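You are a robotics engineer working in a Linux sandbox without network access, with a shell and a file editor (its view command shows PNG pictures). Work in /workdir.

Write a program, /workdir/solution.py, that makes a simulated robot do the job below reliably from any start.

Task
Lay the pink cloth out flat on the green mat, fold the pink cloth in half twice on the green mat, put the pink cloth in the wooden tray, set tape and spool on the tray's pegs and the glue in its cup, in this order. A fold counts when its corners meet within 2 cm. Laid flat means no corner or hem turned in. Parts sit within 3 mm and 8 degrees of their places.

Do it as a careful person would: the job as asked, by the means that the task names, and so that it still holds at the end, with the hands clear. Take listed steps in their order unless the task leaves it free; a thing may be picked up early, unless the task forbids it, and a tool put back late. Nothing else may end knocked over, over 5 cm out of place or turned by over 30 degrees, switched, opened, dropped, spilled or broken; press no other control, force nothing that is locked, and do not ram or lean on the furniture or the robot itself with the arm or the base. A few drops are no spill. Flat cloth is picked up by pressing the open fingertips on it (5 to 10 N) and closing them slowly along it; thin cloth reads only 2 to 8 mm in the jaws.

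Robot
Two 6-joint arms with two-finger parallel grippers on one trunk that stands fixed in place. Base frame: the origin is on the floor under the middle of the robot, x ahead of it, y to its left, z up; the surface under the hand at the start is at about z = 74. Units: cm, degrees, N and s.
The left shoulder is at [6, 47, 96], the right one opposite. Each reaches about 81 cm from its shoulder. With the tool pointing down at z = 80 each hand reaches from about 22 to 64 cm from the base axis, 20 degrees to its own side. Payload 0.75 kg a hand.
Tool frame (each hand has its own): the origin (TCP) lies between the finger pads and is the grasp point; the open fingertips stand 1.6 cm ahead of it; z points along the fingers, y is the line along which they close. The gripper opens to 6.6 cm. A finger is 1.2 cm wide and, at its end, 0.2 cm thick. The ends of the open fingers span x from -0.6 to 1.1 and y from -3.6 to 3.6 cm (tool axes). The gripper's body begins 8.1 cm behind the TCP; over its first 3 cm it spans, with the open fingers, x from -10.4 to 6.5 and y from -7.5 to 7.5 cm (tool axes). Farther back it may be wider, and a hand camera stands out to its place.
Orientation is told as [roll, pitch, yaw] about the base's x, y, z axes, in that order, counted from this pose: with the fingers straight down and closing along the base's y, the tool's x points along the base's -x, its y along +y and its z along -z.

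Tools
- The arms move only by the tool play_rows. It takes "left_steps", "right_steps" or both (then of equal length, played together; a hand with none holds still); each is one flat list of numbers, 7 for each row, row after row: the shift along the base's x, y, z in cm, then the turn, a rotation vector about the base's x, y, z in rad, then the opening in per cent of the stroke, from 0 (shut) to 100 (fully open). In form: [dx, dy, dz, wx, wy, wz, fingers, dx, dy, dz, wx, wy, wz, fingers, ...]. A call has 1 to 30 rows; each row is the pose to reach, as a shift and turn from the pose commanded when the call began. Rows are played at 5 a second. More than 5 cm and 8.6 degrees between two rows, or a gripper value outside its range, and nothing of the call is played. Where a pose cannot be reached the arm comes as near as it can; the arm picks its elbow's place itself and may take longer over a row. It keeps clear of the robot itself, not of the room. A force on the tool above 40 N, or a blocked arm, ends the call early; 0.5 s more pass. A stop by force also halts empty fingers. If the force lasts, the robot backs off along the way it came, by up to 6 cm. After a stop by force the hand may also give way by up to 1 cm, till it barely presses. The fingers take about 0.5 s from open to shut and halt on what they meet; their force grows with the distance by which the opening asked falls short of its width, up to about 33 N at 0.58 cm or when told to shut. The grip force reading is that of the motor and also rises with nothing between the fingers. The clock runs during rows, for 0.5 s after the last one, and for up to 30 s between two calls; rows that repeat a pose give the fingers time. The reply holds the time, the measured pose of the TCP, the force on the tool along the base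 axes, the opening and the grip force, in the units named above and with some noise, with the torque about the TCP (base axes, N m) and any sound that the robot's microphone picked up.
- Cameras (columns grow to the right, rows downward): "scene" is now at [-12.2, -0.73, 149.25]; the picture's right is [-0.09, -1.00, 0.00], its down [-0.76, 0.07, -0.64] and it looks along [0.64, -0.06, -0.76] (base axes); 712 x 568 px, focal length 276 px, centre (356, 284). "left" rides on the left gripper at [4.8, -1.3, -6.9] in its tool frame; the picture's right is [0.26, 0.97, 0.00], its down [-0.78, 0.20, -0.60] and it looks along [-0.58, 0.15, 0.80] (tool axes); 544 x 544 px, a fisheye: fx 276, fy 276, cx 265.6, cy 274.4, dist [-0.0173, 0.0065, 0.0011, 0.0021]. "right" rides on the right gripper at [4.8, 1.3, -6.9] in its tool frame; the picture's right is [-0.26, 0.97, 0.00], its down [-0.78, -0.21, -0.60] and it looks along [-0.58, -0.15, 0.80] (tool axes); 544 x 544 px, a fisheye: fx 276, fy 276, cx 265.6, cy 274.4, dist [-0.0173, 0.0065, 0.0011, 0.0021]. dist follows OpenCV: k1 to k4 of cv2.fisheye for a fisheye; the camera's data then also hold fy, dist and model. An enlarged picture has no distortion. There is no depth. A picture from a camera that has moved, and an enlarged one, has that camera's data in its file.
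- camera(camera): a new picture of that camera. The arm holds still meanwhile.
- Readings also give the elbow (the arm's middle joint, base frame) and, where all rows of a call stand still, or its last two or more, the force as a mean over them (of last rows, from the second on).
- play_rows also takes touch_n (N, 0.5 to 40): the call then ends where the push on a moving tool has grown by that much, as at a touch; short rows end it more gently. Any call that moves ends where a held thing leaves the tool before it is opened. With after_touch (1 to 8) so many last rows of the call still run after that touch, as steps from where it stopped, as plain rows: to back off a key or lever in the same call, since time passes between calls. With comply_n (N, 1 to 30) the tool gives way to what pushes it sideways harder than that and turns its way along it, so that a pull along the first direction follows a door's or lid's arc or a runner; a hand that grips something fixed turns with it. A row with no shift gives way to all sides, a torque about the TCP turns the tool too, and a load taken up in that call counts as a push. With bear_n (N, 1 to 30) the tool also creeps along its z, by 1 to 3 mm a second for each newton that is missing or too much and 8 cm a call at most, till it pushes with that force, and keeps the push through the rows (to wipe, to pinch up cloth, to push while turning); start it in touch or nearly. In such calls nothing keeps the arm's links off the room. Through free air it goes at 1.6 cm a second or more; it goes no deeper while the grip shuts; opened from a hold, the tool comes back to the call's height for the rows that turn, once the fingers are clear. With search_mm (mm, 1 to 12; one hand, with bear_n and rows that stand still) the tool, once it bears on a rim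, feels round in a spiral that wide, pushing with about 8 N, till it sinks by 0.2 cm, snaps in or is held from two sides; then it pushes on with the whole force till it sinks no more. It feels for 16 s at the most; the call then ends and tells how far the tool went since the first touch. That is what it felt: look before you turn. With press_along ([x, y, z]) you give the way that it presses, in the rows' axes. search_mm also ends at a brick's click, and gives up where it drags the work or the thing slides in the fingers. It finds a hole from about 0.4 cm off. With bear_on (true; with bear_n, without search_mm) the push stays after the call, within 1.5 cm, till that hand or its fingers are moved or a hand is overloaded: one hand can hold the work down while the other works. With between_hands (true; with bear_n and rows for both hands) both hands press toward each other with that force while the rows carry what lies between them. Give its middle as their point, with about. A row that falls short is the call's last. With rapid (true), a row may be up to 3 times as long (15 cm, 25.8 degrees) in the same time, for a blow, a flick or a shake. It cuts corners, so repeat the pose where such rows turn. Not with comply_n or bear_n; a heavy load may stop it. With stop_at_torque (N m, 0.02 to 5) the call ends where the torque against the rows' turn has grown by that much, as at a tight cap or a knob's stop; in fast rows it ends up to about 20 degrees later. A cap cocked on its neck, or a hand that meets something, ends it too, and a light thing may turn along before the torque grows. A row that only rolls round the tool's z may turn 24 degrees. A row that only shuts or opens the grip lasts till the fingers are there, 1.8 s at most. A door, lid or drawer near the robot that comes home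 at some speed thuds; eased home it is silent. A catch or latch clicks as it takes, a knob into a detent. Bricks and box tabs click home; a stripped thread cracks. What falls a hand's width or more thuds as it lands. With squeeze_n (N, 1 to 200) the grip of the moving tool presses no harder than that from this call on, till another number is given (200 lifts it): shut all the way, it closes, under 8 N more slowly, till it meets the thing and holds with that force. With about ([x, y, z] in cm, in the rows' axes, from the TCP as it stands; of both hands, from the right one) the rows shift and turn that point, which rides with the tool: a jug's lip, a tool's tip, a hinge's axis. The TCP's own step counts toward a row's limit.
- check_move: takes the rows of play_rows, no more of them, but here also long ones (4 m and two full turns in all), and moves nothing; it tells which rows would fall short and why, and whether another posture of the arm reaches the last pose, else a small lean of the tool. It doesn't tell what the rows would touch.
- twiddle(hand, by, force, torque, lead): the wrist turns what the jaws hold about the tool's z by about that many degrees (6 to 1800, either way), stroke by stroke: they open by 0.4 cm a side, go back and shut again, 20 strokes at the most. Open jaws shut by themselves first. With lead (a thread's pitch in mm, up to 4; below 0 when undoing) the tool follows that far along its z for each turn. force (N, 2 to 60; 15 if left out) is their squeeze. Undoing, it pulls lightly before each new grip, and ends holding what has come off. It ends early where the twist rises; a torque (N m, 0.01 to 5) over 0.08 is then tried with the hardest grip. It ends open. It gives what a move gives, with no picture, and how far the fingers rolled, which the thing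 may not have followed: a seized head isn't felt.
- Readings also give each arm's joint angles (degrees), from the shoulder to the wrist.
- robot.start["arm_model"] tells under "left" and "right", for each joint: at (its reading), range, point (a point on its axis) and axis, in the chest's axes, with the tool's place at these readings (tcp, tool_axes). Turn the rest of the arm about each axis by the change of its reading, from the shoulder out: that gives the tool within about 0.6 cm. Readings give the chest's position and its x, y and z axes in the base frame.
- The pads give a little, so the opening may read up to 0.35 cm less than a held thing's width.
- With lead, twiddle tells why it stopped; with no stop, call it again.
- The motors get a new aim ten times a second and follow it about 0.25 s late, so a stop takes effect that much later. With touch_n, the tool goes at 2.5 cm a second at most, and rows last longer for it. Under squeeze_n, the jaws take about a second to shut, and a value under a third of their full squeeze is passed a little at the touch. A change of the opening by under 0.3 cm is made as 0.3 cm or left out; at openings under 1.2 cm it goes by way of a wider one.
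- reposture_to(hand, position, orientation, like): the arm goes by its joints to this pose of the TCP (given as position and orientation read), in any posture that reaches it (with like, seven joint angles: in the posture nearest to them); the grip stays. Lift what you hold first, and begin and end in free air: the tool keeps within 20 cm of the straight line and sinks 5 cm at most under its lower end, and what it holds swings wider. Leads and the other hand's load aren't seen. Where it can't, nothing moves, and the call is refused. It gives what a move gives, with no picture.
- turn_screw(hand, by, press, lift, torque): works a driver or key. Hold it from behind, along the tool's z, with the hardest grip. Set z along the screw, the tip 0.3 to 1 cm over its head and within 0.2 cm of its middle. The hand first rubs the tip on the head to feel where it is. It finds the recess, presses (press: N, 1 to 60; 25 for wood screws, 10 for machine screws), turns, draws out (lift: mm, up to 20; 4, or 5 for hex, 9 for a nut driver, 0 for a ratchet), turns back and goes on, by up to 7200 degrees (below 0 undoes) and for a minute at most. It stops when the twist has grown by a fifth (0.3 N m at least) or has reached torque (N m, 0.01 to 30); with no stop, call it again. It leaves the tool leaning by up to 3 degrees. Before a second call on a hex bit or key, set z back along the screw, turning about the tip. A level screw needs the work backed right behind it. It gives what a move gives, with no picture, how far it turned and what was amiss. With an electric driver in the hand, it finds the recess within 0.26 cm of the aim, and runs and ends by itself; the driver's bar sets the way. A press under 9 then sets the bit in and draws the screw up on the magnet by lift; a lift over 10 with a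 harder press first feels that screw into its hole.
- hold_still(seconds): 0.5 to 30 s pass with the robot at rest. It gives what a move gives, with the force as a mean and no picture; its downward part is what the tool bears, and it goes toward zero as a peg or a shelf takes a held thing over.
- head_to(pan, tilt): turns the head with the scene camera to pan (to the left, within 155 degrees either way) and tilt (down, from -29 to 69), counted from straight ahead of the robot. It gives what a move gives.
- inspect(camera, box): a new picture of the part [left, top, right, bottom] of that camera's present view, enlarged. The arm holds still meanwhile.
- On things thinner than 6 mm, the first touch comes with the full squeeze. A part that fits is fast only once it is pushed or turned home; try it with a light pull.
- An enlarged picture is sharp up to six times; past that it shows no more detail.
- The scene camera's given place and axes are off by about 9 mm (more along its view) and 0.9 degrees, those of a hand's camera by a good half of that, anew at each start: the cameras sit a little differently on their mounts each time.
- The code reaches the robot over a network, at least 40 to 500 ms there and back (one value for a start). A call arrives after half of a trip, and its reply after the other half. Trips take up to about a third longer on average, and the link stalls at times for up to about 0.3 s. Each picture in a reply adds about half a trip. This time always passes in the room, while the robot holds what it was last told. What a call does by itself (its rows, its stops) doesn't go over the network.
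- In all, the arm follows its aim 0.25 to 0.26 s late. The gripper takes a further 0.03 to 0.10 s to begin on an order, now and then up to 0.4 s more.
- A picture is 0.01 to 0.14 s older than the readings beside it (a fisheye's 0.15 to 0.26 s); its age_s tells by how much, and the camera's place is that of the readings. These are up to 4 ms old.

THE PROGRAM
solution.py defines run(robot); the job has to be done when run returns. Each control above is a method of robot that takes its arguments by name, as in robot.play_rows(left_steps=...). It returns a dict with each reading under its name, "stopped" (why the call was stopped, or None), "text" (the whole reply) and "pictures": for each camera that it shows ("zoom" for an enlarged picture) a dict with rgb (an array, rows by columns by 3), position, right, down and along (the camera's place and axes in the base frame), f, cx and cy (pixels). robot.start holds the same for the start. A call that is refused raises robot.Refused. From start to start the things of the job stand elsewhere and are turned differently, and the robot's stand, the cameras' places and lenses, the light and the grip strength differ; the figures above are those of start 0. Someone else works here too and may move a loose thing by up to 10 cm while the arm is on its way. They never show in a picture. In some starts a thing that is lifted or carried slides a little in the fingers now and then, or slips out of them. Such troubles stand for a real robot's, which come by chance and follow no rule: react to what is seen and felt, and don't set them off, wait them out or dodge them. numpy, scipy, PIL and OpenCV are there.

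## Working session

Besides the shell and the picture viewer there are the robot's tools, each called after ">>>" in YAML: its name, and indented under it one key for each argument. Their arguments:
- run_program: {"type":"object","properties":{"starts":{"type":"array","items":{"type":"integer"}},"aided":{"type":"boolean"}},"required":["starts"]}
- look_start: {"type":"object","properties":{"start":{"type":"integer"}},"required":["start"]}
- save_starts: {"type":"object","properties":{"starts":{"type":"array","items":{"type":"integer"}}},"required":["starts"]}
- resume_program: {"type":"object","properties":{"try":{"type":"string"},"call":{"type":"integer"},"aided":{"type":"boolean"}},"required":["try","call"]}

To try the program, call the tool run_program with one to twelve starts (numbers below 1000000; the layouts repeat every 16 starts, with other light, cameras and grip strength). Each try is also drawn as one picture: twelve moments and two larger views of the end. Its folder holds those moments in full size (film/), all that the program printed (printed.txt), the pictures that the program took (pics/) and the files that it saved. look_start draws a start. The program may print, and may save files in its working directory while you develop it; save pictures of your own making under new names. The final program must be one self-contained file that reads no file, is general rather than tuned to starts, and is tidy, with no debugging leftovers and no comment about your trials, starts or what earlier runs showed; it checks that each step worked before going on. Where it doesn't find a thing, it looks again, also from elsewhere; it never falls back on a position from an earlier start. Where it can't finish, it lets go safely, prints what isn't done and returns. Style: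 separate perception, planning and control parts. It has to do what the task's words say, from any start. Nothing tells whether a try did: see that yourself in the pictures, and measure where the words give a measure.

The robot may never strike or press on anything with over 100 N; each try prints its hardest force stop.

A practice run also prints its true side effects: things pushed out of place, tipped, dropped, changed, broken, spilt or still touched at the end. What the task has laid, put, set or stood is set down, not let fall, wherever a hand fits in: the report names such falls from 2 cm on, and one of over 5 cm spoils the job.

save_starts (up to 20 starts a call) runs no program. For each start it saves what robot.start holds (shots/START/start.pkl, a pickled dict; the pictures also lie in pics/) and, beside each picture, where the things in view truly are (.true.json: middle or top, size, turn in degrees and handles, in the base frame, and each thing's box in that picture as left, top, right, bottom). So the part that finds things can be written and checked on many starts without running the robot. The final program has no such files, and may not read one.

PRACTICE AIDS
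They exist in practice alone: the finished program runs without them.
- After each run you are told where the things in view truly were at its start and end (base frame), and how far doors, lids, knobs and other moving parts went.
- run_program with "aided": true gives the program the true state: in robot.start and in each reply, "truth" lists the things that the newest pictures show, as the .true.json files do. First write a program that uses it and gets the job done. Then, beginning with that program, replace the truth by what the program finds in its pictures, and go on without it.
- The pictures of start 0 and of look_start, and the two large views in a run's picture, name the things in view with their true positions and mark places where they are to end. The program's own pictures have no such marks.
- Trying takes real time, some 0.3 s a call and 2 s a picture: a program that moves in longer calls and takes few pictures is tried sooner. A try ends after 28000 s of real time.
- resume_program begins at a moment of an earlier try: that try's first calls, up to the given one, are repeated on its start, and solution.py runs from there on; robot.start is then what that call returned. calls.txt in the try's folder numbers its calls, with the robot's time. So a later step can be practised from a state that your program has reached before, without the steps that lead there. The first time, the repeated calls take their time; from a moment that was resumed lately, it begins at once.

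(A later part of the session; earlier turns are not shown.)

View /tmp/m.png

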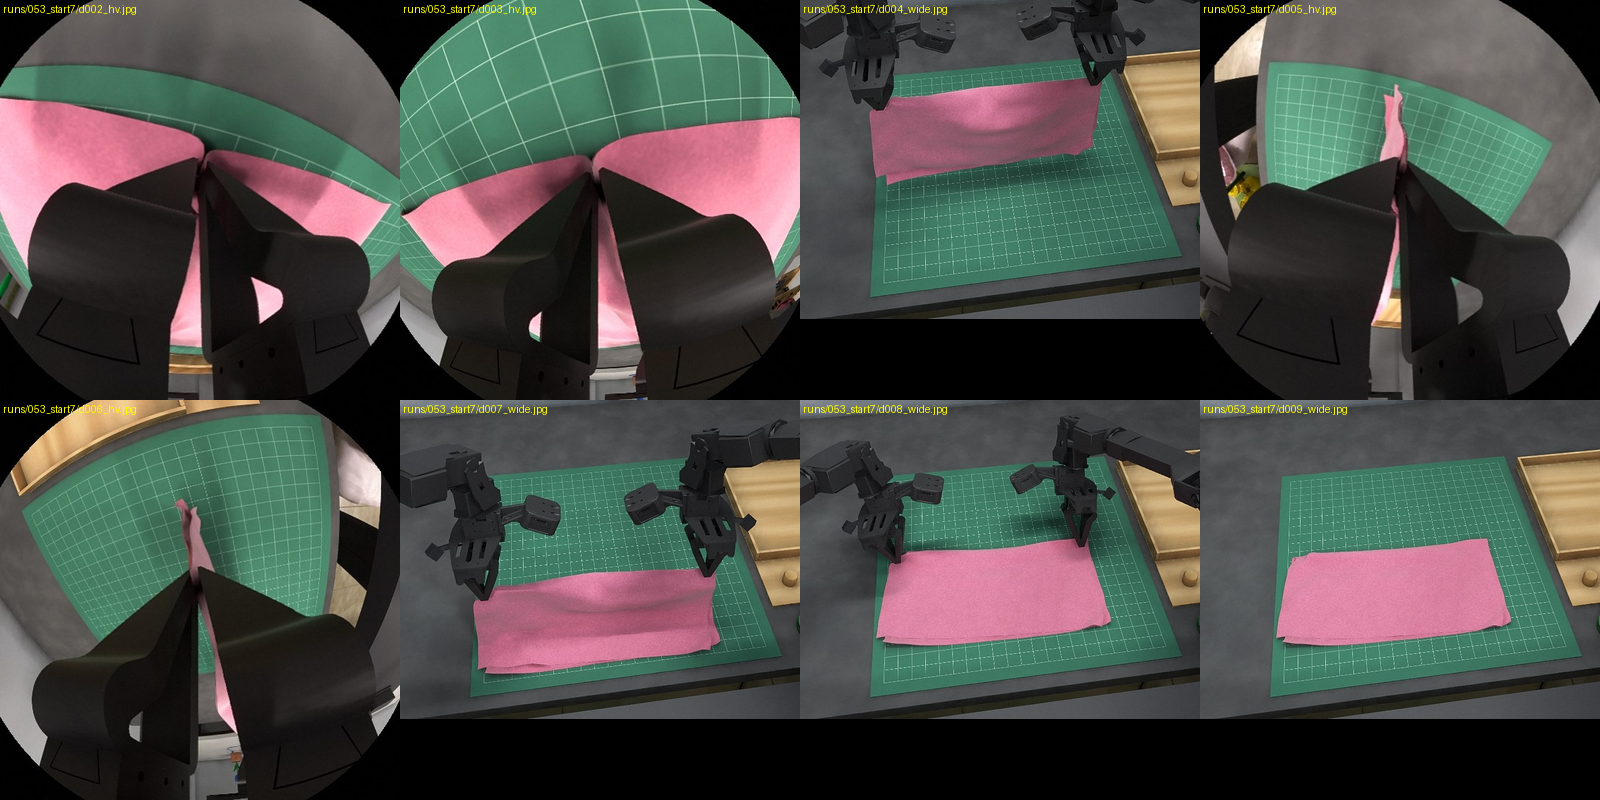

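```bash
cd /workdir; wc -l src/*.py; cat src/10_base.py src/20_cloth_vision.py
```

```text
  293 src/10_base.py
  158 src/20_cloth_vision.py
  174 src/30_part_vision.py
  151 src/40_arm.py
  117 src/50_plan.py
   59 src/55_part_plan.py
  306 src/60_control.py
  262 src/70_spread.py
  158 src/75_fold.py
  129 src/90_parts.py
   34 src/95_job.py
 1841 total
"""Spread, fold and stow a cloth, then set tape, spool and glue on the tray's fittings.

Parts: geometry, perception, arm model, planning, control, and the steps of the job.
Units are cm, degrees and N in the base frame; joint angles are in radians.
"""
import copy
import itertools
import math
from typing import NamedTuple

import cv2
import numpy as np
from scipy.optimize import least_squares
from scipy.spatial.transform import Rotation

SIDES = ("left", "right")
OTHER = {"left": "right", "right": "left"}
SIGN = {"left": 1.0, "right": -1.0}
UP = np.array([0.0, 0.0, 1.0])

TABLE_Z = 74.0
MAT_Z = 74.2
MAT_HALF = 23.0                  # the mat's lines are 2 cm apart and end 2 cm inside its edge
CLOTH = 35.0                     # the side of the square cloth
STROKE = 6.6
TIP_AHEAD = 1.6                  # from the TCP to the fingertips
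TIP_CORNER_X = 0.93              # tool x of the fingertip corner that the hand camera sees
TIPS = np.array([0.35, 0.0, TIP_AHEAD])
TOOL_DOWN = np.diag([-1.0, 1.0, -1.0])


class Trouble(Exception):
    """A step did not go as planned and has to be looked at again."""


# ======================================================================== geometry

def norm(v):
    return float(np.linalg.norm(v))


def unit(v):
    return np.asarray(v, float) / max(norm(v), 1e-9)


def wrap(angle, period=360.0):
    return (angle + period / 2) % period - period / 2


def bearing(v):
    return math.degrees(math.atan2(v[1], v[0]))


def toward(angle):
    return np.array([math.cos(math.radians(angle)), math.sin(math.radians(angle))])


def cross2(a, b):
    return a[..., 0] * b[..., 1] - a[..., 1] * b[..., 0]


def at(xy, z):
    return np.array([xy[0], xy[1], z], float)


def turn(axes, angles):
    return Rotation.from_euler(axes, angles, degrees=True).as_matrix()


def turn_by(vector):
    return Rotation.from_rotvec(vector).as_matrix()


def turn_vector(matrix):
    return Rotation.from_matrix(matrix).as_rotvec()


class Frame(NamedTuple):
    """A place and heading on the table."""
    origin: np.ndarray
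    yaw: float

    def to_base(self, local):
        return np.asarray(local, float) @ turn("z", self.yaw)[:2, :2].T + self.origin

    def to_local(self, xy):
        return (np.asarray(xy, float)[..., :2] - self.origin) @ turn("z", self.yaw)[:2, :2]


class View:
    """A picture with its camera's lens and pose."""

    def __init__(self, picture):
        self.rgb = np.ascontiguousarray(picture["rgb"])
        self.p = np.array(picture["position"], float)
        axes = np.array([picture["right"], picture["down"], picture["along"]], float).T
        self.R = Rotation.from_matrix(axes).as_matrix()
        self.f = float(picture["f"])
        self.centre = np.array([picture["cx"], picture["cy"]], float) - 0.5
        fisheye = picture.get("model") == "fisheye"
        self.lens = [*np.asarray(picture["dist"], float)[::-1], 1.0] if fisheye else None

    def posed(self, p, R):
        view = copy.copy(self)
        view.p, view.R = p, R
        return view

    def rays(self, pixels):
        m = (np.asarray(pixels, float) - self.centre) / self.f
        radius = np.maximum(np.linalg.norm(m, axis=-1, keepdims=True), 1e-9)
        angle = np.arctan(radius)
        if self.lens is not None:
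            for _ in range(8):
                angle = radius / np.polyval(self.lens, angle * angle)
        return np.concatenate([m / radius * np.sin(angle), np.cos(angle)], -1) @ self.R.T

    def on_level(self, pixels, z):
        rays = self.rays(pixels)
        return (self.p + rays * ((z - self.p[2]) / np.minimum(rays[..., 2:], -1e-3)))[..., :2]

    def pixels(self, points):
        q = (np.asarray(points, float) - self.p) @ self.R
        if self.lens is None:
            return q[..., :2] / np.maximum(q[..., 2:], 1e-3) * self.f + self.centre
        radius = np.maximum(np.linalg.norm(q[..., :2], axis=-1, keepdims=True), 1e-9)
        angle = np.arctan2(radius, q[..., 2:])
        return q[..., :2] / radius * angle * np.polyval(self.lens, angle * angle) * self.f + self.centre

    def shows(self, points):
        """Which points lie within the picture, and within a fisheye's circle."""
        pixels = self.pixels(points)
        inside = np.all((pixels > 4) & (pixels < np.array(self.rgb.shape[1::-1]) - 5), -1)
        return inside & (self.lens is None or np.linalg.norm(pixels - self.centre, axis=-1) < 1.05 * self.f)

    def sample(self, image, points):
        uv = self.pixels(points).astype(np.float32)
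        return cv2.remap(image, uv[..., 0], uv[..., 1], cv2.INTER_LINEAR)


class TopView:
    """A square of one level, redrawn from above: far is up and left is left."""

    def __init__(self, view, centre, half, z, cell=0.1):
        self.corner, self.cell = np.asarray(centre[:2], float) + half, cell
        steps = np.arange(int(2 * half / cell)) * cell
        x, y = np.meshgrid(self.corner[0] - steps, self.corner[1] - steps, indexing="ij")
        self.points = np.stack([x, y, np.full_like(x, z)], -1)
        self.rgb = view.sample(view.rgb, self.points)

    def to_base(self, pixels):
        return self.corner - np.asarray(pixels, float)[..., ::-1] * self.cell

    def to_pixels(self, xy):
        return ((self.corner - np.asarray(xy, float)[..., :2]) / self.cell)[..., ::-1]


# ======================================================================== perception: mat and fingers

def colour_mask(rgb, hues, saturation, value, blur=1.0):
    """Pixels with a hue (0 to 180, may wrap round) in this range and enough colour and light."""
    h, s, v = cv2.split(cv2.cvtColor(cv2.GaussianBlur(rgb, (0, 0), blur), cv2.COLOR_RGB2HSV))
    within = (h.astype(int) - hues[0]) % 180 <= (hues[1] - hues[0]) % 180
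    return (within & (s >= saturation) & (v >= value)).astype(np.uint8)


def disc(size):
    return cv2.getStructuringElement(cv2.MORPH_ELLIPSE, (size, size))


def largest_contour(mask):
    contours, _ = cv2.findContours(mask, cv2.RETR_EXTERNAL, cv2.CHAIN_APPROX_NONE)
    return max(contours, key=cv2.contourArea) if contours else None


def mat_mask(rgb):
    return cv2.morphologyEx(colour_mask(rgb, (66, 95), 45, 35, 1.5), cv2.MORPH_CLOSE, disc(5))


def line_points(rgb):
    """Points on the mat's bright lines, with the lines' directions, in pixels."""
    light = np.log(cv2.GaussianBlur(rgb[..., :2].astype(np.float32).sum(2), (0, 0), 1.3) + 8)
    gx, gy = (cv2.Sobel(light, cv2.CV_32F, *order) / 8 for order in ((1, 0), (0, 1)))
    xx, xy, yy = (cv2.Sobel(light, cv2.CV_32F, *order) / 4 for order in ((2, 0), (1, 1), (0, 2)))
    spread = np.hypot((xx - yy) / 2, xy)
    across, along = (xx + yy) / 2 - spread, (xx + yy) / 2 + spread
    angle = 0.5 * np.arctan2(-2 * xy, yy - xx)
    offset = -(gx * np.cos(angle) + gy * np.sin(angle)) / np.minimum(across, -1e-6)
    crest = (across < -0.008) & (np.abs(along) < -0.25 * across) & (np.abs(offset) < 0.55)
    v, u = np.nonzero(crest & (cv2.erode(mat_mask(rgb), disc(11)) > 0))
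    keep = slice(None, None, max(1, len(u) // 2000))
    v, u = v[keep], u[keep]
    normal = np.c_[np.cos(angle[v, u]), np.sin(angle[v, u])]
    return np.c_[u, v] + normal * offset[v, u][:, None], normal[:, ::-1] * [1, -1]


def fit_grid(view, yaw, rough):
    """Camera pose from the mat's lines.

    Returns the camera's axes in the mat's frame, its place over the mat's middle modulo the
    2 cm pitch, and its height; None if too few lines fit. With rough, the given axes may be
    several degrees off.
    """
    pixels, tangents = line_points(view.rgb)
    to_mat = turn("z", -yaw)
    rays = view.rays(pixels) @ to_mat.T
    planes = np.cross(rays, view.rays(pixels + tangents) @ to_mat.T)
    steep = rays[:, 2] < -0.4
    rays, planes = rays[steep], planes[steep] / np.linalg.norm(planes[steep], axis=1, keepdims=True)
    if len(rays) < 150:
        return None

    def slant(w):
        turned = planes @ turn_by(w).T
        return turned[:, :2][np.arange(len(turned)), np.abs(turned[:, :2]).argmin(1)]

    w = np.zeros(3)
    for scale in (0.1, 0.03) if rough else ():
        w = least_squares(lambda w: np.r_[slant(w), 0.3 * w], w, loss="cauchy", f_scale=scale).x
    straight = np.abs(slant(w)) < 0.12
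    axis = np.abs((planes @ turn_by(w).T)[straight, :2]).argmax(1)
    rays = rays[straight]
    if min(axis.sum(), (1 - axis).sum()) < 50:
        return None
    weight = rays[:, 2] ** 2

    def slopes(w):
        turned = rays @ turn_by(w).T
        return turned[np.arange(len(rays)), axis] / -turned[:, 2]

    def misses(x):
        return wrap(x[5] * slopes(x[:3]) + x[3:5][axis] + 1.0, 2.0) * weight

    height = view.p[2] - MAT_Z
    heights = height + np.arange(-1.0, 1.0, 0.015) * (2.5 + 0.03 * height)
    waves = np.exp(1j * np.pi * heights[:, None] * slopes(w)) * weight
    sums = np.stack([waves[:, axis == k].sum(1) for k in (0, 1)], 1)
    best = np.abs(sums).sum(1).argmax()
    x = np.r_[w, 1.0 - np.angle(sums[best]) / np.pi, heights[best]]
    for scale in (0.2, 0.05):
        x = least_squares(misses, x, loss="cauchy", f_scale=scale).x
    if np.mean(np.abs(misses(x)) / weight < 0.15) < 0.8:
        return None
    return turn_by(x[:3]) @ to_mat @ view.R, x[3:5], x[5]


def find_mat(view):
    """The mat's frame, from its far and side edges: the robot may hide the near one."""
    top = TopView(view, (50.0, 0.0), 60.0, MAT_Z, 0.15)
    contour = largest_contour(cv2.morphologyEx(mat_mask(top.rgb), cv2.MORPH_OPEN, disc(15)))
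    if contour is None or cv2.contourArea(contour) * top.cell ** 2 < 1.5 * MAT_HALF ** 2:
        return None
    edge = top.to_base(contour[:, 0]).astype(np.float32)
    box = cv2.boxPoints(cv2.minAreaRect(edge))
    axes = Frame(np.zeros(2), wrap(bearing(box[1] - box[0]), 90.0))
    local = axes.to_local(edge)
    middle = [local[:, 0].max() - MAT_HALF, (local[:, 1].max() + local[:, 1].min()) / 2]
    return Frame(axes.to_base(middle), axes.yaw)


def locate_on_mat(view, mat):
    """The view with the camera pose that the mat's lines and edges give, or None."""
    fit = fit_grid(view, mat.yaw, rough=True)
    if fit is None:
        return None
    R, phase, height = fit
    guess = mat.to_local(view.p)
    guess = guess + wrap(phase - guess, 2.0)
    pixels = np.mgrid[4:view.rgb.shape[1]:4, 4:view.rgb.shape[0]:4].reshape(2, -1).T
    green = mat_mask(view.rgb)[pixels[:, 1], pixels[:, 0]] > 0
    lit = green | (view.rgb[pixels[:, 1], pixels[:, 0]].max(1) > 45)
    ground = view.posed(at(guess, height), R).on_level(pixels[lit], 0.0)
    shifts = np.array(list(itertools.product((-4.0, -2.0, 0.0, 2.0, 4.0), repeat=2)))
    wrong = [np.sum((np.abs(ground + s).max(1) < MAT_HALF) != green[lit]) + 3 * s @ s for s in shifts]
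    place = mat.to_base(guess + shifts[np.argmin(wrong)])
    return view.posed(at(place, MAT_Z + height), turn("z", mat.yaw) @ R)


def find_fingertips(view):
    """Pixels of the two open fingertips' corners; the view is posed in the tool frame."""
    light = np.log(cv2.GaussianBlur(view.rgb[..., 1], (0, 0), 0.8).astype(np.float32) + 12)
    light = np.clip((light - 2.4) * 80, 0, 255).astype(np.uint8)
    tips = []
    for sign in (-1, 1):
        corner = np.array([TIP_CORNER_X, sign * STROKE / 2, TIP_AHEAD])
        start = view.pixels(corner).round().astype(int) - 55
        window = light[start[1]:start[1] + 110, start[0]:start[0] + 110]
        _, dark = cv2.threshold(window, 0, 1, cv2.THRESH_BINARY_INV + cv2.THRESH_OTSU)
        edge = largest_contour(dark)[:, 0] + start
        outward = unit(view.pixels(corner + [0.1, -0.05 * sign, 0.05]) - view.pixels(corner))
        reach = edge @ outward
        tips.append(edge[reach > reach.max() - 1.0].mean(0) + 1.5 * outward)
    return np.array(tips)


# ======================================================================== perception: cloth

CLOTH_Z = MAT_Z + 0.3


class Corner(NamedTuple):
    xy: np.ndarray
    inward: np.ndarray
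    angle: float


def cloth_mask(rgb):
    return cv2.morphologyEx(colour_mask(rgb, (156, 3), 45, 70), cv2.MORPH_OPEN, disc(3))


class Outline:
    """The cloth's silhouette on the table, as evenly spaced points, counter-clockwise."""
    PITCH = 0.2

    def __init__(self, points):
        if cv2.contourArea(points.astype(np.float32), oriented=True) < 0:
            points = points[::-1]
        loop = np.vstack([points, points[:1]])
        run = np.r_[0.0, np.cumsum(np.linalg.norm(np.diff(loop, axis=0), axis=1))]
        steps = np.arange(0.0, run[-1], self.PITCH)
        self.points = np.c_[np.interp(steps, run, loop[:, 0]), np.interp(steps, run, loop[:, 1])]
        self.area = cv2.contourArea(self.points.astype(np.float32))
        self.middle = cv2.minAreaRect(self.points.astype(np.float32))[0] * np.ones(2)

    def depth(self, xy):
        """How far inside the outline a point lies; below zero outside."""
        return cv2.pointPolygonTest(self.points.astype(np.float32), (float(xy[0]), float(xy[1])), True)

    def legs(self, length):
        k = int(length / self.PITCH)
        return np.roll(self.points, -k, 0) - self.points, np.roll(self.points, k, 0) - self.points

    def angles(self, length):
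        ahead, behind = self.legs(length)
        return np.degrees(np.arctan2(cross2(ahead, behind), (ahead * behind).sum(1))) % 360.0

    def corner_at(self, index):
        ahead = self.legs(3.5)[0][index]
        angle = self.angles(3.5)[index]
        return Corner(self.points[index], toward(bearing(ahead) + angle / 2), angle)

    def corners(self, widest=135.0):
        angles = (self.angles(1.2) + self.angles(2.6)) / 2
        least = np.min([np.roll(angles, k) for k in range(-10, 11)], 0)
        return [self.corner_at(i) for i in np.nonzero((angles == least) & (angles < widest))[0]]

    def farthest(self, score):
        """The corner at the point with the highest score."""
        return self.corner_at(int(np.argmax(score(self.points))))

    def corner_like(self, seen):
        """The corner that answers to one seen in another picture, or None."""
        options = self.corners(160.0)
        if seen.angle > 125.0:
            options.append(self.farthest(lambda p: -np.linalg.norm(p - seen.xy, axis=1)))
        options = [c for c in options if norm(c.xy - seen.xy) < 4.0 and c.inward @ seen.inward > 0.6]
        return min(options, key=lambda c: norm(c.xy - seen.xy) + c.angle / 20.0, default=None)


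def trace(top, mask):
    contour = largest_contour(mask)
    if contour is None or cv2.contourArea(contour) * top.cell ** 2 < 40.0:
        return None
    return Outline(top.to_base(cv2.approxPolyDP(contour, 1.0, True)[:, 0]))


def find_cloth(view, centre, half, z=CLOTH_Z):
    top = TopView(view, centre, half, z)
    return trace(top, cloth_mask(top.rgb))


def refine_cloth(outline, view, sees):
    """The outline, redrawn from a closer view at those points that this view sees."""
    top = TopView(view, outline.middle, 36.0, CLOTH_Z)
    known = cv2.fillPoly(np.zeros(top.rgb.shape[:2], np.uint8), [top.to_pixels(outline.points).round().astype(int)], 1)
    return trace(top, cv2.morphologyEx(np.where(sees(top.points), cloth_mask(top.rgb), known), cv2.MORPH_OPEN, disc(3)))


class Hem(NamedTuple):
    """Two corners that look like the ends of one hem; the cloth lies to the left of the way between them."""
    first: Corner
    second: Corner
    doubt: float


def find_hems(outline):
    hems = []
    for first, second in itertools.permutations(outline.corners(), 2):
        chord = second.xy - first.xy
        outside = cross2(outline.points - first.xy, unit(chord)).max()
        slants = (wrap(bearing(first.inward) - bearing(chord) - 45.0),
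                  wrap(bearing(second.inward) - bearing(chord) - 135.0))
        inside = -outline.depth(first.xy + chord / 2)
        if CLOTH - 11.0 < norm(chord) < CLOTH + 2.5 and max(outside, inside) < 4.5 and max(np.abs(slants)) < 45.0:
            doubt = (abs(norm(chord) - CLOTH) + outside + max(inside, 0.0) + sum(np.abs(slants)) / 15.0
                     + (abs(first.angle - 90.0) + abs(second.angle - 90.0)) / 15.0)
            hems.append(Hem(first, second, doubt))
    return sorted(hems, key=lambda hem: hem.doubt)


def hem_line(hem):
    """A point on a hem near its start, and the hem's direction; the corners themselves may be curled."""
    n = len(hem)
    if n < 40:
        return None
    return np.median(hem[12:min(45, n // 2)], 0), unit(hem[-n // 4:-n // 10].mean(0) - hem[n // 10:n // 4].mean(0))


def crossing(first, second, default):
    if first is None or second is None or abs(cross2(first[1], second[1])) < 0.5:
        return default
    return first[0] + first[1] * cross2(second[0] - first[0], second[1]) / cross2(first[1], second[1])


class Sheet:
    """An outline taken as a rectangle: its corners are far left, near left, near right and far right."""
    DIAGONALS = np.array([[1, 1], [-1, 1], [-1, -1], [1, -1]])

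    def __init__(self, outline, frame):
        self.outline = outline
        local = frame.to_local(outline.points)
        ends = np.array([np.argmax(local @ way) for way in self.DIAGONALS])
        hems = np.split(np.roll(outline.points, -ends[0], 0), (ends[1:] - ends[0]) % len(local))
        self.corners = np.array([crossing(hem_line(hems[k - 1][::-1]), hem_line(hems[k]), outline.points[ends[k]])
                                 for k in range(4)])
        chords = np.roll(self.corners, -1, 0) - self.corners
        self.middles = self.corners + chords / 2                  # left, near, right, far
        self.inwards = np.array([toward(bearing(chord) + 90.0) for chord in chords])
        self.sides = np.linalg.norm(chords, axis=1)
        self.diagonals = np.linalg.norm(self.corners[:2] - self.corners[2:], axis=1)
        self.chamfers = np.array([-outline.depth(corner) for corner in self.corners])
        self.dents = np.array([((hem[15:-15] - middle) @ inward).max(initial=0.0)
                               for hem, middle, inward in zip(hems, self.middles, self.inwards)])
        self.extent = np.abs(local).max()
        self.cover = outline.area / CLOTH ** 2

    def edge_middle(self, k):
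        """The point of the outline half way between two corners."""
        offsets = self.outline.points - self.middles[k]
        score = np.abs(cross2(self.inwards[k], offsets)) + 0.1 * np.abs(offsets @ self.inwards[k])
        return self.middles[k] + self.inwards[k] * (offsets[score.argmin()] @ self.inwards[k])

    def flaw_as_open(self):
        """The worst departure from an open, flat cloth; up to 1 is good."""
        return max((1.0 - self.cover) / 0.05, (CLOTH - self.sides.min()) / 1.3, self.dents.max() / 1.3,
                   (CLOTH * math.sqrt(2) - self.diagonals.min()) / 1.8, self.chamfers.max() / 1.4)

    def flaw_as_folded(self, folds):
        """The worst departure from a cloth folded this often; a layer that misses its mate makes a side longer."""
        excess = self.sides - ([CLOTH / 2, CLOTH, CLOTH / 2, CLOTH] if folds == 1 else CLOTH / 2)
        return max(excess.max() / 1.0, -excess.min() / 1.8, abs(self.diagonals[0] - self.diagonals[1]) / 2.5,
                   self.dents.max() / 1.5, self.chamfers.max() / 1.8, abs(self.cover * 2 ** folds - 1.0) / 0.09)
```

```bash
cd /workdir; cat src/40_arm.py src/50_plan.py
```

```text
# ======================================================================== arm model

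class Place(NamedTuple):
    """Where a hand is to be: its fingertips, its front's heading, and the fingers' tilt to the front and left."""
    p: np.ndarray
    heading: float
    tilt: float = 0.0
    roll: float = 0.0

    def moved(self, shift):
        return self._replace(p=self.p + shift)

    def at_height(self, z):
        return self._replace(p=at(self.p, z))


class Arm:
    """Kinematics of one arm, and the errors of its readings as learnt from views of the mat."""

    # Joint zeros (6), give under gravity (3), base shift (3), camera shift (3) and turn (3).
    USUAL = np.r_[np.radians([0, 1.0, -1.2, 0, 0, 0, -0.6, 1.9, 0.0]), np.zeros(9)]
    SPREAD = np.r_[np.radians([1.5, 1, 1, 4, 3, 4, 0.3, 0.4, 0.3]), 1.5, 1.5, 0.3, 0.7, 0.7, 0.9,
                   np.radians([0.4, 0.4, 0.4])]
    FRICTION = np.radians([0.22, 0.68, 0.52, 0.3, 0.42, 0.28])
    WRIST_REACH = 58.3
    MOST_SPIN = 145.0

    def __init__(self, side, start):
        model = start["arm_model"][side]
        points = np.array(model["point"], float)
        self.shoulder = np.array(start["chest position"], float) + points[1]
        self.upper, self.fore = norm(points[3] - points[1]), norm(points[5] - points[3])
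        self.hand = norm(np.array(model["tcp"]) - points[5])
        self.side = side
        p, R = self.read_pose(start)
        camera = View(start["pictures"][side])
        self.mount_p, self.mount_R = R.T @ (camera.p - p), R.T @ camera.R
        self.errors = self.USUAL.copy()
        self.sightings, self.tip_rays = [], []

    def read_pose(self, reply):
        return (np.array(reply[self.side + "_position"], float),
                turn("xyz", reply[self.side + "_orientation"]) @ TOOL_DOWN)

    def forward(self, q):
        q = np.asarray(q, float)
        waist, upper, fore = q[..., 0], q[..., 1], q[..., 1] + q[..., 2]
        R = (Rotation.from_euler("ZY", np.stack([waist, fore], -1))
             * Rotation.from_euler("ZYZ", q[..., 3:])).as_matrix()
        out = self.upper * np.sin(upper) + self.fore * np.sin(fore)
        rise = self.upper * np.cos(upper) + self.fore * np.cos(fore)
        wrist = self.shoulder + np.stack([out * np.cos(waist), out * np.sin(waist), rise], -1)
        return wrist + self.hand * R[..., 2], R

    def inverse(self, p, R):
        wrist = p - self.hand * R[:, 2] - self.shoulder
        a, b = self.upper, self.fore
        d = min(norm(wrist), a + b - 0.3)
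        waist = math.atan2(wrist[1], wrist[0])
        upper = math.atan2(norm(wrist[:2]), wrist[2]) - math.acos((a * a + d * d - b * b) / (2 * a * d))
        elbow = math.pi - math.acos((a * a + b * b - d * d) / (2 * a * b))
        forearm = Rotation.from_euler("ZY", [waist, upper + elbow])
        return np.r_[waist, upper, elbow, (forearm.inv() * Rotation.from_matrix(R)).as_euler("ZYZ")]

    def deviation(self, q, errors):
        """True minus read joint angles."""
        fore = q[..., 1] + q[..., 2]
        hand = 8.0 * np.sin(fore + q[..., 4])
        elbow = self.fore * np.sin(fore) + hand
        shoulder = self.upper * np.sin(q[..., 1]) + elbow
        zero = np.zeros_like(hand)
        give = np.stack([zero, errors[6] * shoulder, errors[7] * elbow, zero, errors[8] * hand, zero], -1)
        return errors[:6] + give / 50.0

    def true_pose(self, q, errors=None):
        errors = self.errors if errors is None else errors
        p, R = self.forward(q + self.deviation(q, errors))
        return p + errors[9:12], R

    def camera_pose(self, q, errors):
        p, R = self.true_pose(q, errors)
        return p + R @ (self.mount_p + errors[12:15]), R @ turn_by(errors[15:]) @ self.mount_R

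    def joints_for(self, place):
        """The joint readings at which the hand truly is at this place."""
        R = self.rotation(place)
        q = self.inverse(place.p - R @ TIPS - self.errors[9:12], R)
        return q - self.deviation(q, self.errors)

    def joints_at(self, view):
        R = view.R @ self.mount_R.T
        return self.inverse(view.p - R @ self.mount_p, R)

    def corrected(self, view):
        return view.posed(*self.camera_pose(self.joints_at(view), self.errors))

    def learn_fingertips(self, view):
        in_tool = view.posed(self.mount_p, self.mount_R)
        self.tip_rays.append(in_tool.rays(find_fingertips(in_tool)))

    def learn(self, view, located):
        """Take in one picture whose true camera pose is known, and fit the errors anew."""
        self.sightings.append((self.joints_at(view), located.p, located.R))
        q, places, axes = (np.array(column) for column in zip(*self.sightings))
        tips = np.array([[TIP_CORNER_X, sign * STROKE / 2, TIP_AHEAD] for sign in (-1, 1)])
        rays = np.median(self.tip_rays, 0) if self.tip_rays else np.zeros((2, 3))

        def misfit(x):
            errors = self.USUAL + x * self.SPREAD
            p, R = self.camera_pose(q, errors)
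            tip_miss = np.cross(rays @ turn_by(errors[15:]).T, tips - self.mount_p - errors[12:15])
            return np.r_[(p - places).ravel() / 0.06, turn_vector(R @ axes.transpose(0, 2, 1)).ravel() / 0.002,
                         tip_miss.ravel() / 0.03, x]

        start = (self.errors - self.USUAL) / self.SPREAD
        self.errors = self.USUAL + least_squares(misfit, start, loss="soft_l1", f_scale=3.0).x * self.SPREAD

    def azimuth(self, p):
        return bearing(np.asarray(p[:2]) - self.shoulder[:2])

    def spin(self, p, heading):
        return wrap(heading - self.azimuth(p))

    def allowed(self, place):
        """The place with the nearest heading that the wrist's last joint can take."""
        spin = np.clip(self.spin(place.p, place.heading), -self.MOST_SPIN, self.MOST_SPIN)
        return place._replace(heading=self.azimuth(place.p) + spin)

    def overreach(self, p, fingers):
        """How far the wrist would be beyond its reach with the fingers pointing this way."""
        wrist = p - (self.hand + TIP_AHEAD) * fingers - self.errors[9:12]
        return np.linalg.norm(wrist - self.shoulder, axis=-1) - self.WRIST_REACH

    def rotation(self, place):
        """The tool's axes at a place, leaning outward by as much as the reach demands."""
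        R = turn("ZYX", [place.heading, -place.tilt, place.roll]) @ TOOL_DOWN
        if self.overreach(place.p, R[:, 2]) <= 0:
            return R
        axis = at(toward(self.azimuth(place.p) - 90.0), 0.0)
        leans = turn_by(np.radians(np.arange(0.0, 85.0, 0.5))[:, None] * axis) @ R
        beyond = np.maximum(self.overreach(place.p, leans[:, :, 2]), 0.0)
        return leans[beyond.argmin()]

    def level_tilt(self, p, heading):
        """The least tilt that reaches p with both fingertips equally high, or None."""
        for tilt in sorted(range(-34, 45, 2), key=abs):
            if self.overreach(p, turn("ZY", [heading, -tilt]) @ -UP) <= -0.2:
                return float(tilt)
        return None



# ======================================================================== planning: cloth

class Style(NamedTuple):
    """A way to pinch at a corner: the fingers' opening, and the hand's headings less the corner's bisector."""
    width: float
    swings: tuple
    both_on_cloth: bool


ALONG_HEMS = Style(6.0, (0, 20, -20, 45, -45, 180, 135, -135, 90, -90), True)
ACROSS_EDGE = Style(6.0, (90, -90, 70, -70, 110, -110), False)
AT_TIP = Style(5.0, ACROSS_EDGE.swings, False)


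class Pinch(NamedTuple):
    """Fingertips pressed on the cloth round a point; the hand slides along while they shut.

    swing is the hand's heading less the direction in which the cloth leaves it, and inset the
    length of each hem that the grip takes up.
    """
    place: Place
    middle: np.ndarray
    width: float
    swing: float = 0.0
    inset: float = 0.0
    slide: np.ndarray = np.zeros(2)


def pinch_at(arm, middle, heading, width=6.0):
    """The pinch whose fingertips' lowest edge is at this point, or None if it is out of reach."""
    tilt = arm.level_tilt(at(middle, MAT_Z + 3.0), heading)
    if tilt is None or abs(arm.spin(middle, heading)) > Arm.MOST_SPIN:
        return None
    edge = turn("ZY", [heading, -tilt]) @ TOOL_DOWN @ [0.55 * np.clip(tilt / 6.0, -1.0, 1.0), 0.0, 0.0]
    return Pinch(Place(at(middle, MAT_Z) - edge, heading, tilt), middle, width)


def plan_pinch(arm, corner, style):
    """The best pinch next to a corner, or None.

    The fingers close across the corner's bisector with both tips on the cloth, or along it
    with the outer tip just off the cloth.
    """
    half_angle = math.radians(np.clip(corner.angle, 70.0, 140.0) / 2)
    options = []
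    for rank, swing in enumerate(style.swings):
        along, across = np.abs(toward(swing))[::-1] * style.width / 2
        if style.both_on_cloth:
            depth = along + across / math.tan(half_angle) + 0.85 / math.sin(half_angle)
            slide = np.zeros(2)
        else:
            depth, slide = along - 0.8, 0.3 * style.width * corner.inward
        pinch = pinch_at(arm, corner.xy + depth * corner.inward, bearing(corner.inward) + swing, style.width)
        if pinch:
            cost = 10.0 * (rank // 2) + abs(pinch.place.tilt) + abs(wrap(pinch.place.heading)) / 20.0
            inset = (depth + along + across) / math.sqrt(2)
            options.append((cost, rank, pinch._replace(swing=swing, inset=inset, slide=slide)))
    return min(options)[2] if options else None


def heap_corners(outline):
    """Corners of a heap; sharp ones that stand out come first."""
    return sorted(outline.corners(150.0), key=lambda c: max(c.angle, 55.0) - 3.0 * norm(c.xy - outline.middle))


def shoulders(outline, grip, sign):
    """Where the folds that run from a held corner meet the far hems; first that on the trail's side of this sign."""
    points = outline.points - grip
    length = np.linalg.norm(points, axis=1)
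    aside = sign * cross2(unit(points[length.argmax()]), points)
    usable = (length > 24.0) & (length < CLOTH + 1.0)
    return [outline.farthest(lambda _: np.where(usable, way * aside + 0.15 * length, -99.0)) for way in (1, -1)]


def trailing_corners(outline, grip, other):
    """Corners of a cloth laid down from two hands; those next to the first hand's corner come first."""
    along = unit(other - grip)
    depth = np.abs(cross2(along, outline.points - grip))

    def rank(corner):
        offset = corner.xy - grip
        return (-abs(cross2(along, offset)) + 0.35 * (offset @ along) + max(corner.angle - 100.0, 0.0) / 15.0
                + 2.0 * max(norm(offset) - CLOTH - 1.0, 0.0))

    corners = [c for c in outline.corners(155.0) if norm(c.xy - grip) > 19.0
               and abs(cross2(along, c.xy - grip)) > 0.6 * depth.max()]
    return sorted(corners, key=rank)


def share_hems(outline, arms, avoid=None):
    """For each hem within reach, which hand takes which end.

    Clear hems and near ones come first, and one that faces the bearing to avoid comes later.
    """
    shares = []
    for hem in find_hems(outline) if outline.area > 0.55 * CLOTH ** 2 else ():
        facing = wrap(bearing(hem.second.xy - hem.first.xy) - 90.0)
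        ends = dict(zip(SIDES, (hem.second, hem.first) if abs(facing) < 50.0 else (hem.first, hem.second)))
        if all(plan_pinch(arms[side], end, AT_TIP) for side, end in ends.items()):
            avoided = avoid is not None and abs(wrap(facing - avoid)) < 45.0
            shares.append((hem.doubt + 1.5 * (abs(facing) < 135.0) + 2.0 * avoided, ends))
    return [ends for _, ends in sorted(shares, key=lambda share: share[0])]


def spot_on_mat(mat, handy, half_size):
    """The middle, nearest to a handy point, for a thing that is to lie well within the mat."""
    room = MAT_HALF - 2.5 - np.asarray(half_size)
    return mat.to_base(np.clip(mat.to_local(handy), -room, room))


def scoop_place(arm, point, inward, roll, width):
    """The hand, leaning back, with its lower fingertip just over the table before this point of an edge."""
    place = Place(at(point - 1.3 * inward, MAT_Z + 0.7), bearing(inward) - 90.0, 0.0, roll)
    R = arm.rotation(place)
    return place.moved(R[:, 1] * np.sign(R[2, 1]) * width / 2 + 0.6 * abs(R[2, 0]) * UP)
```

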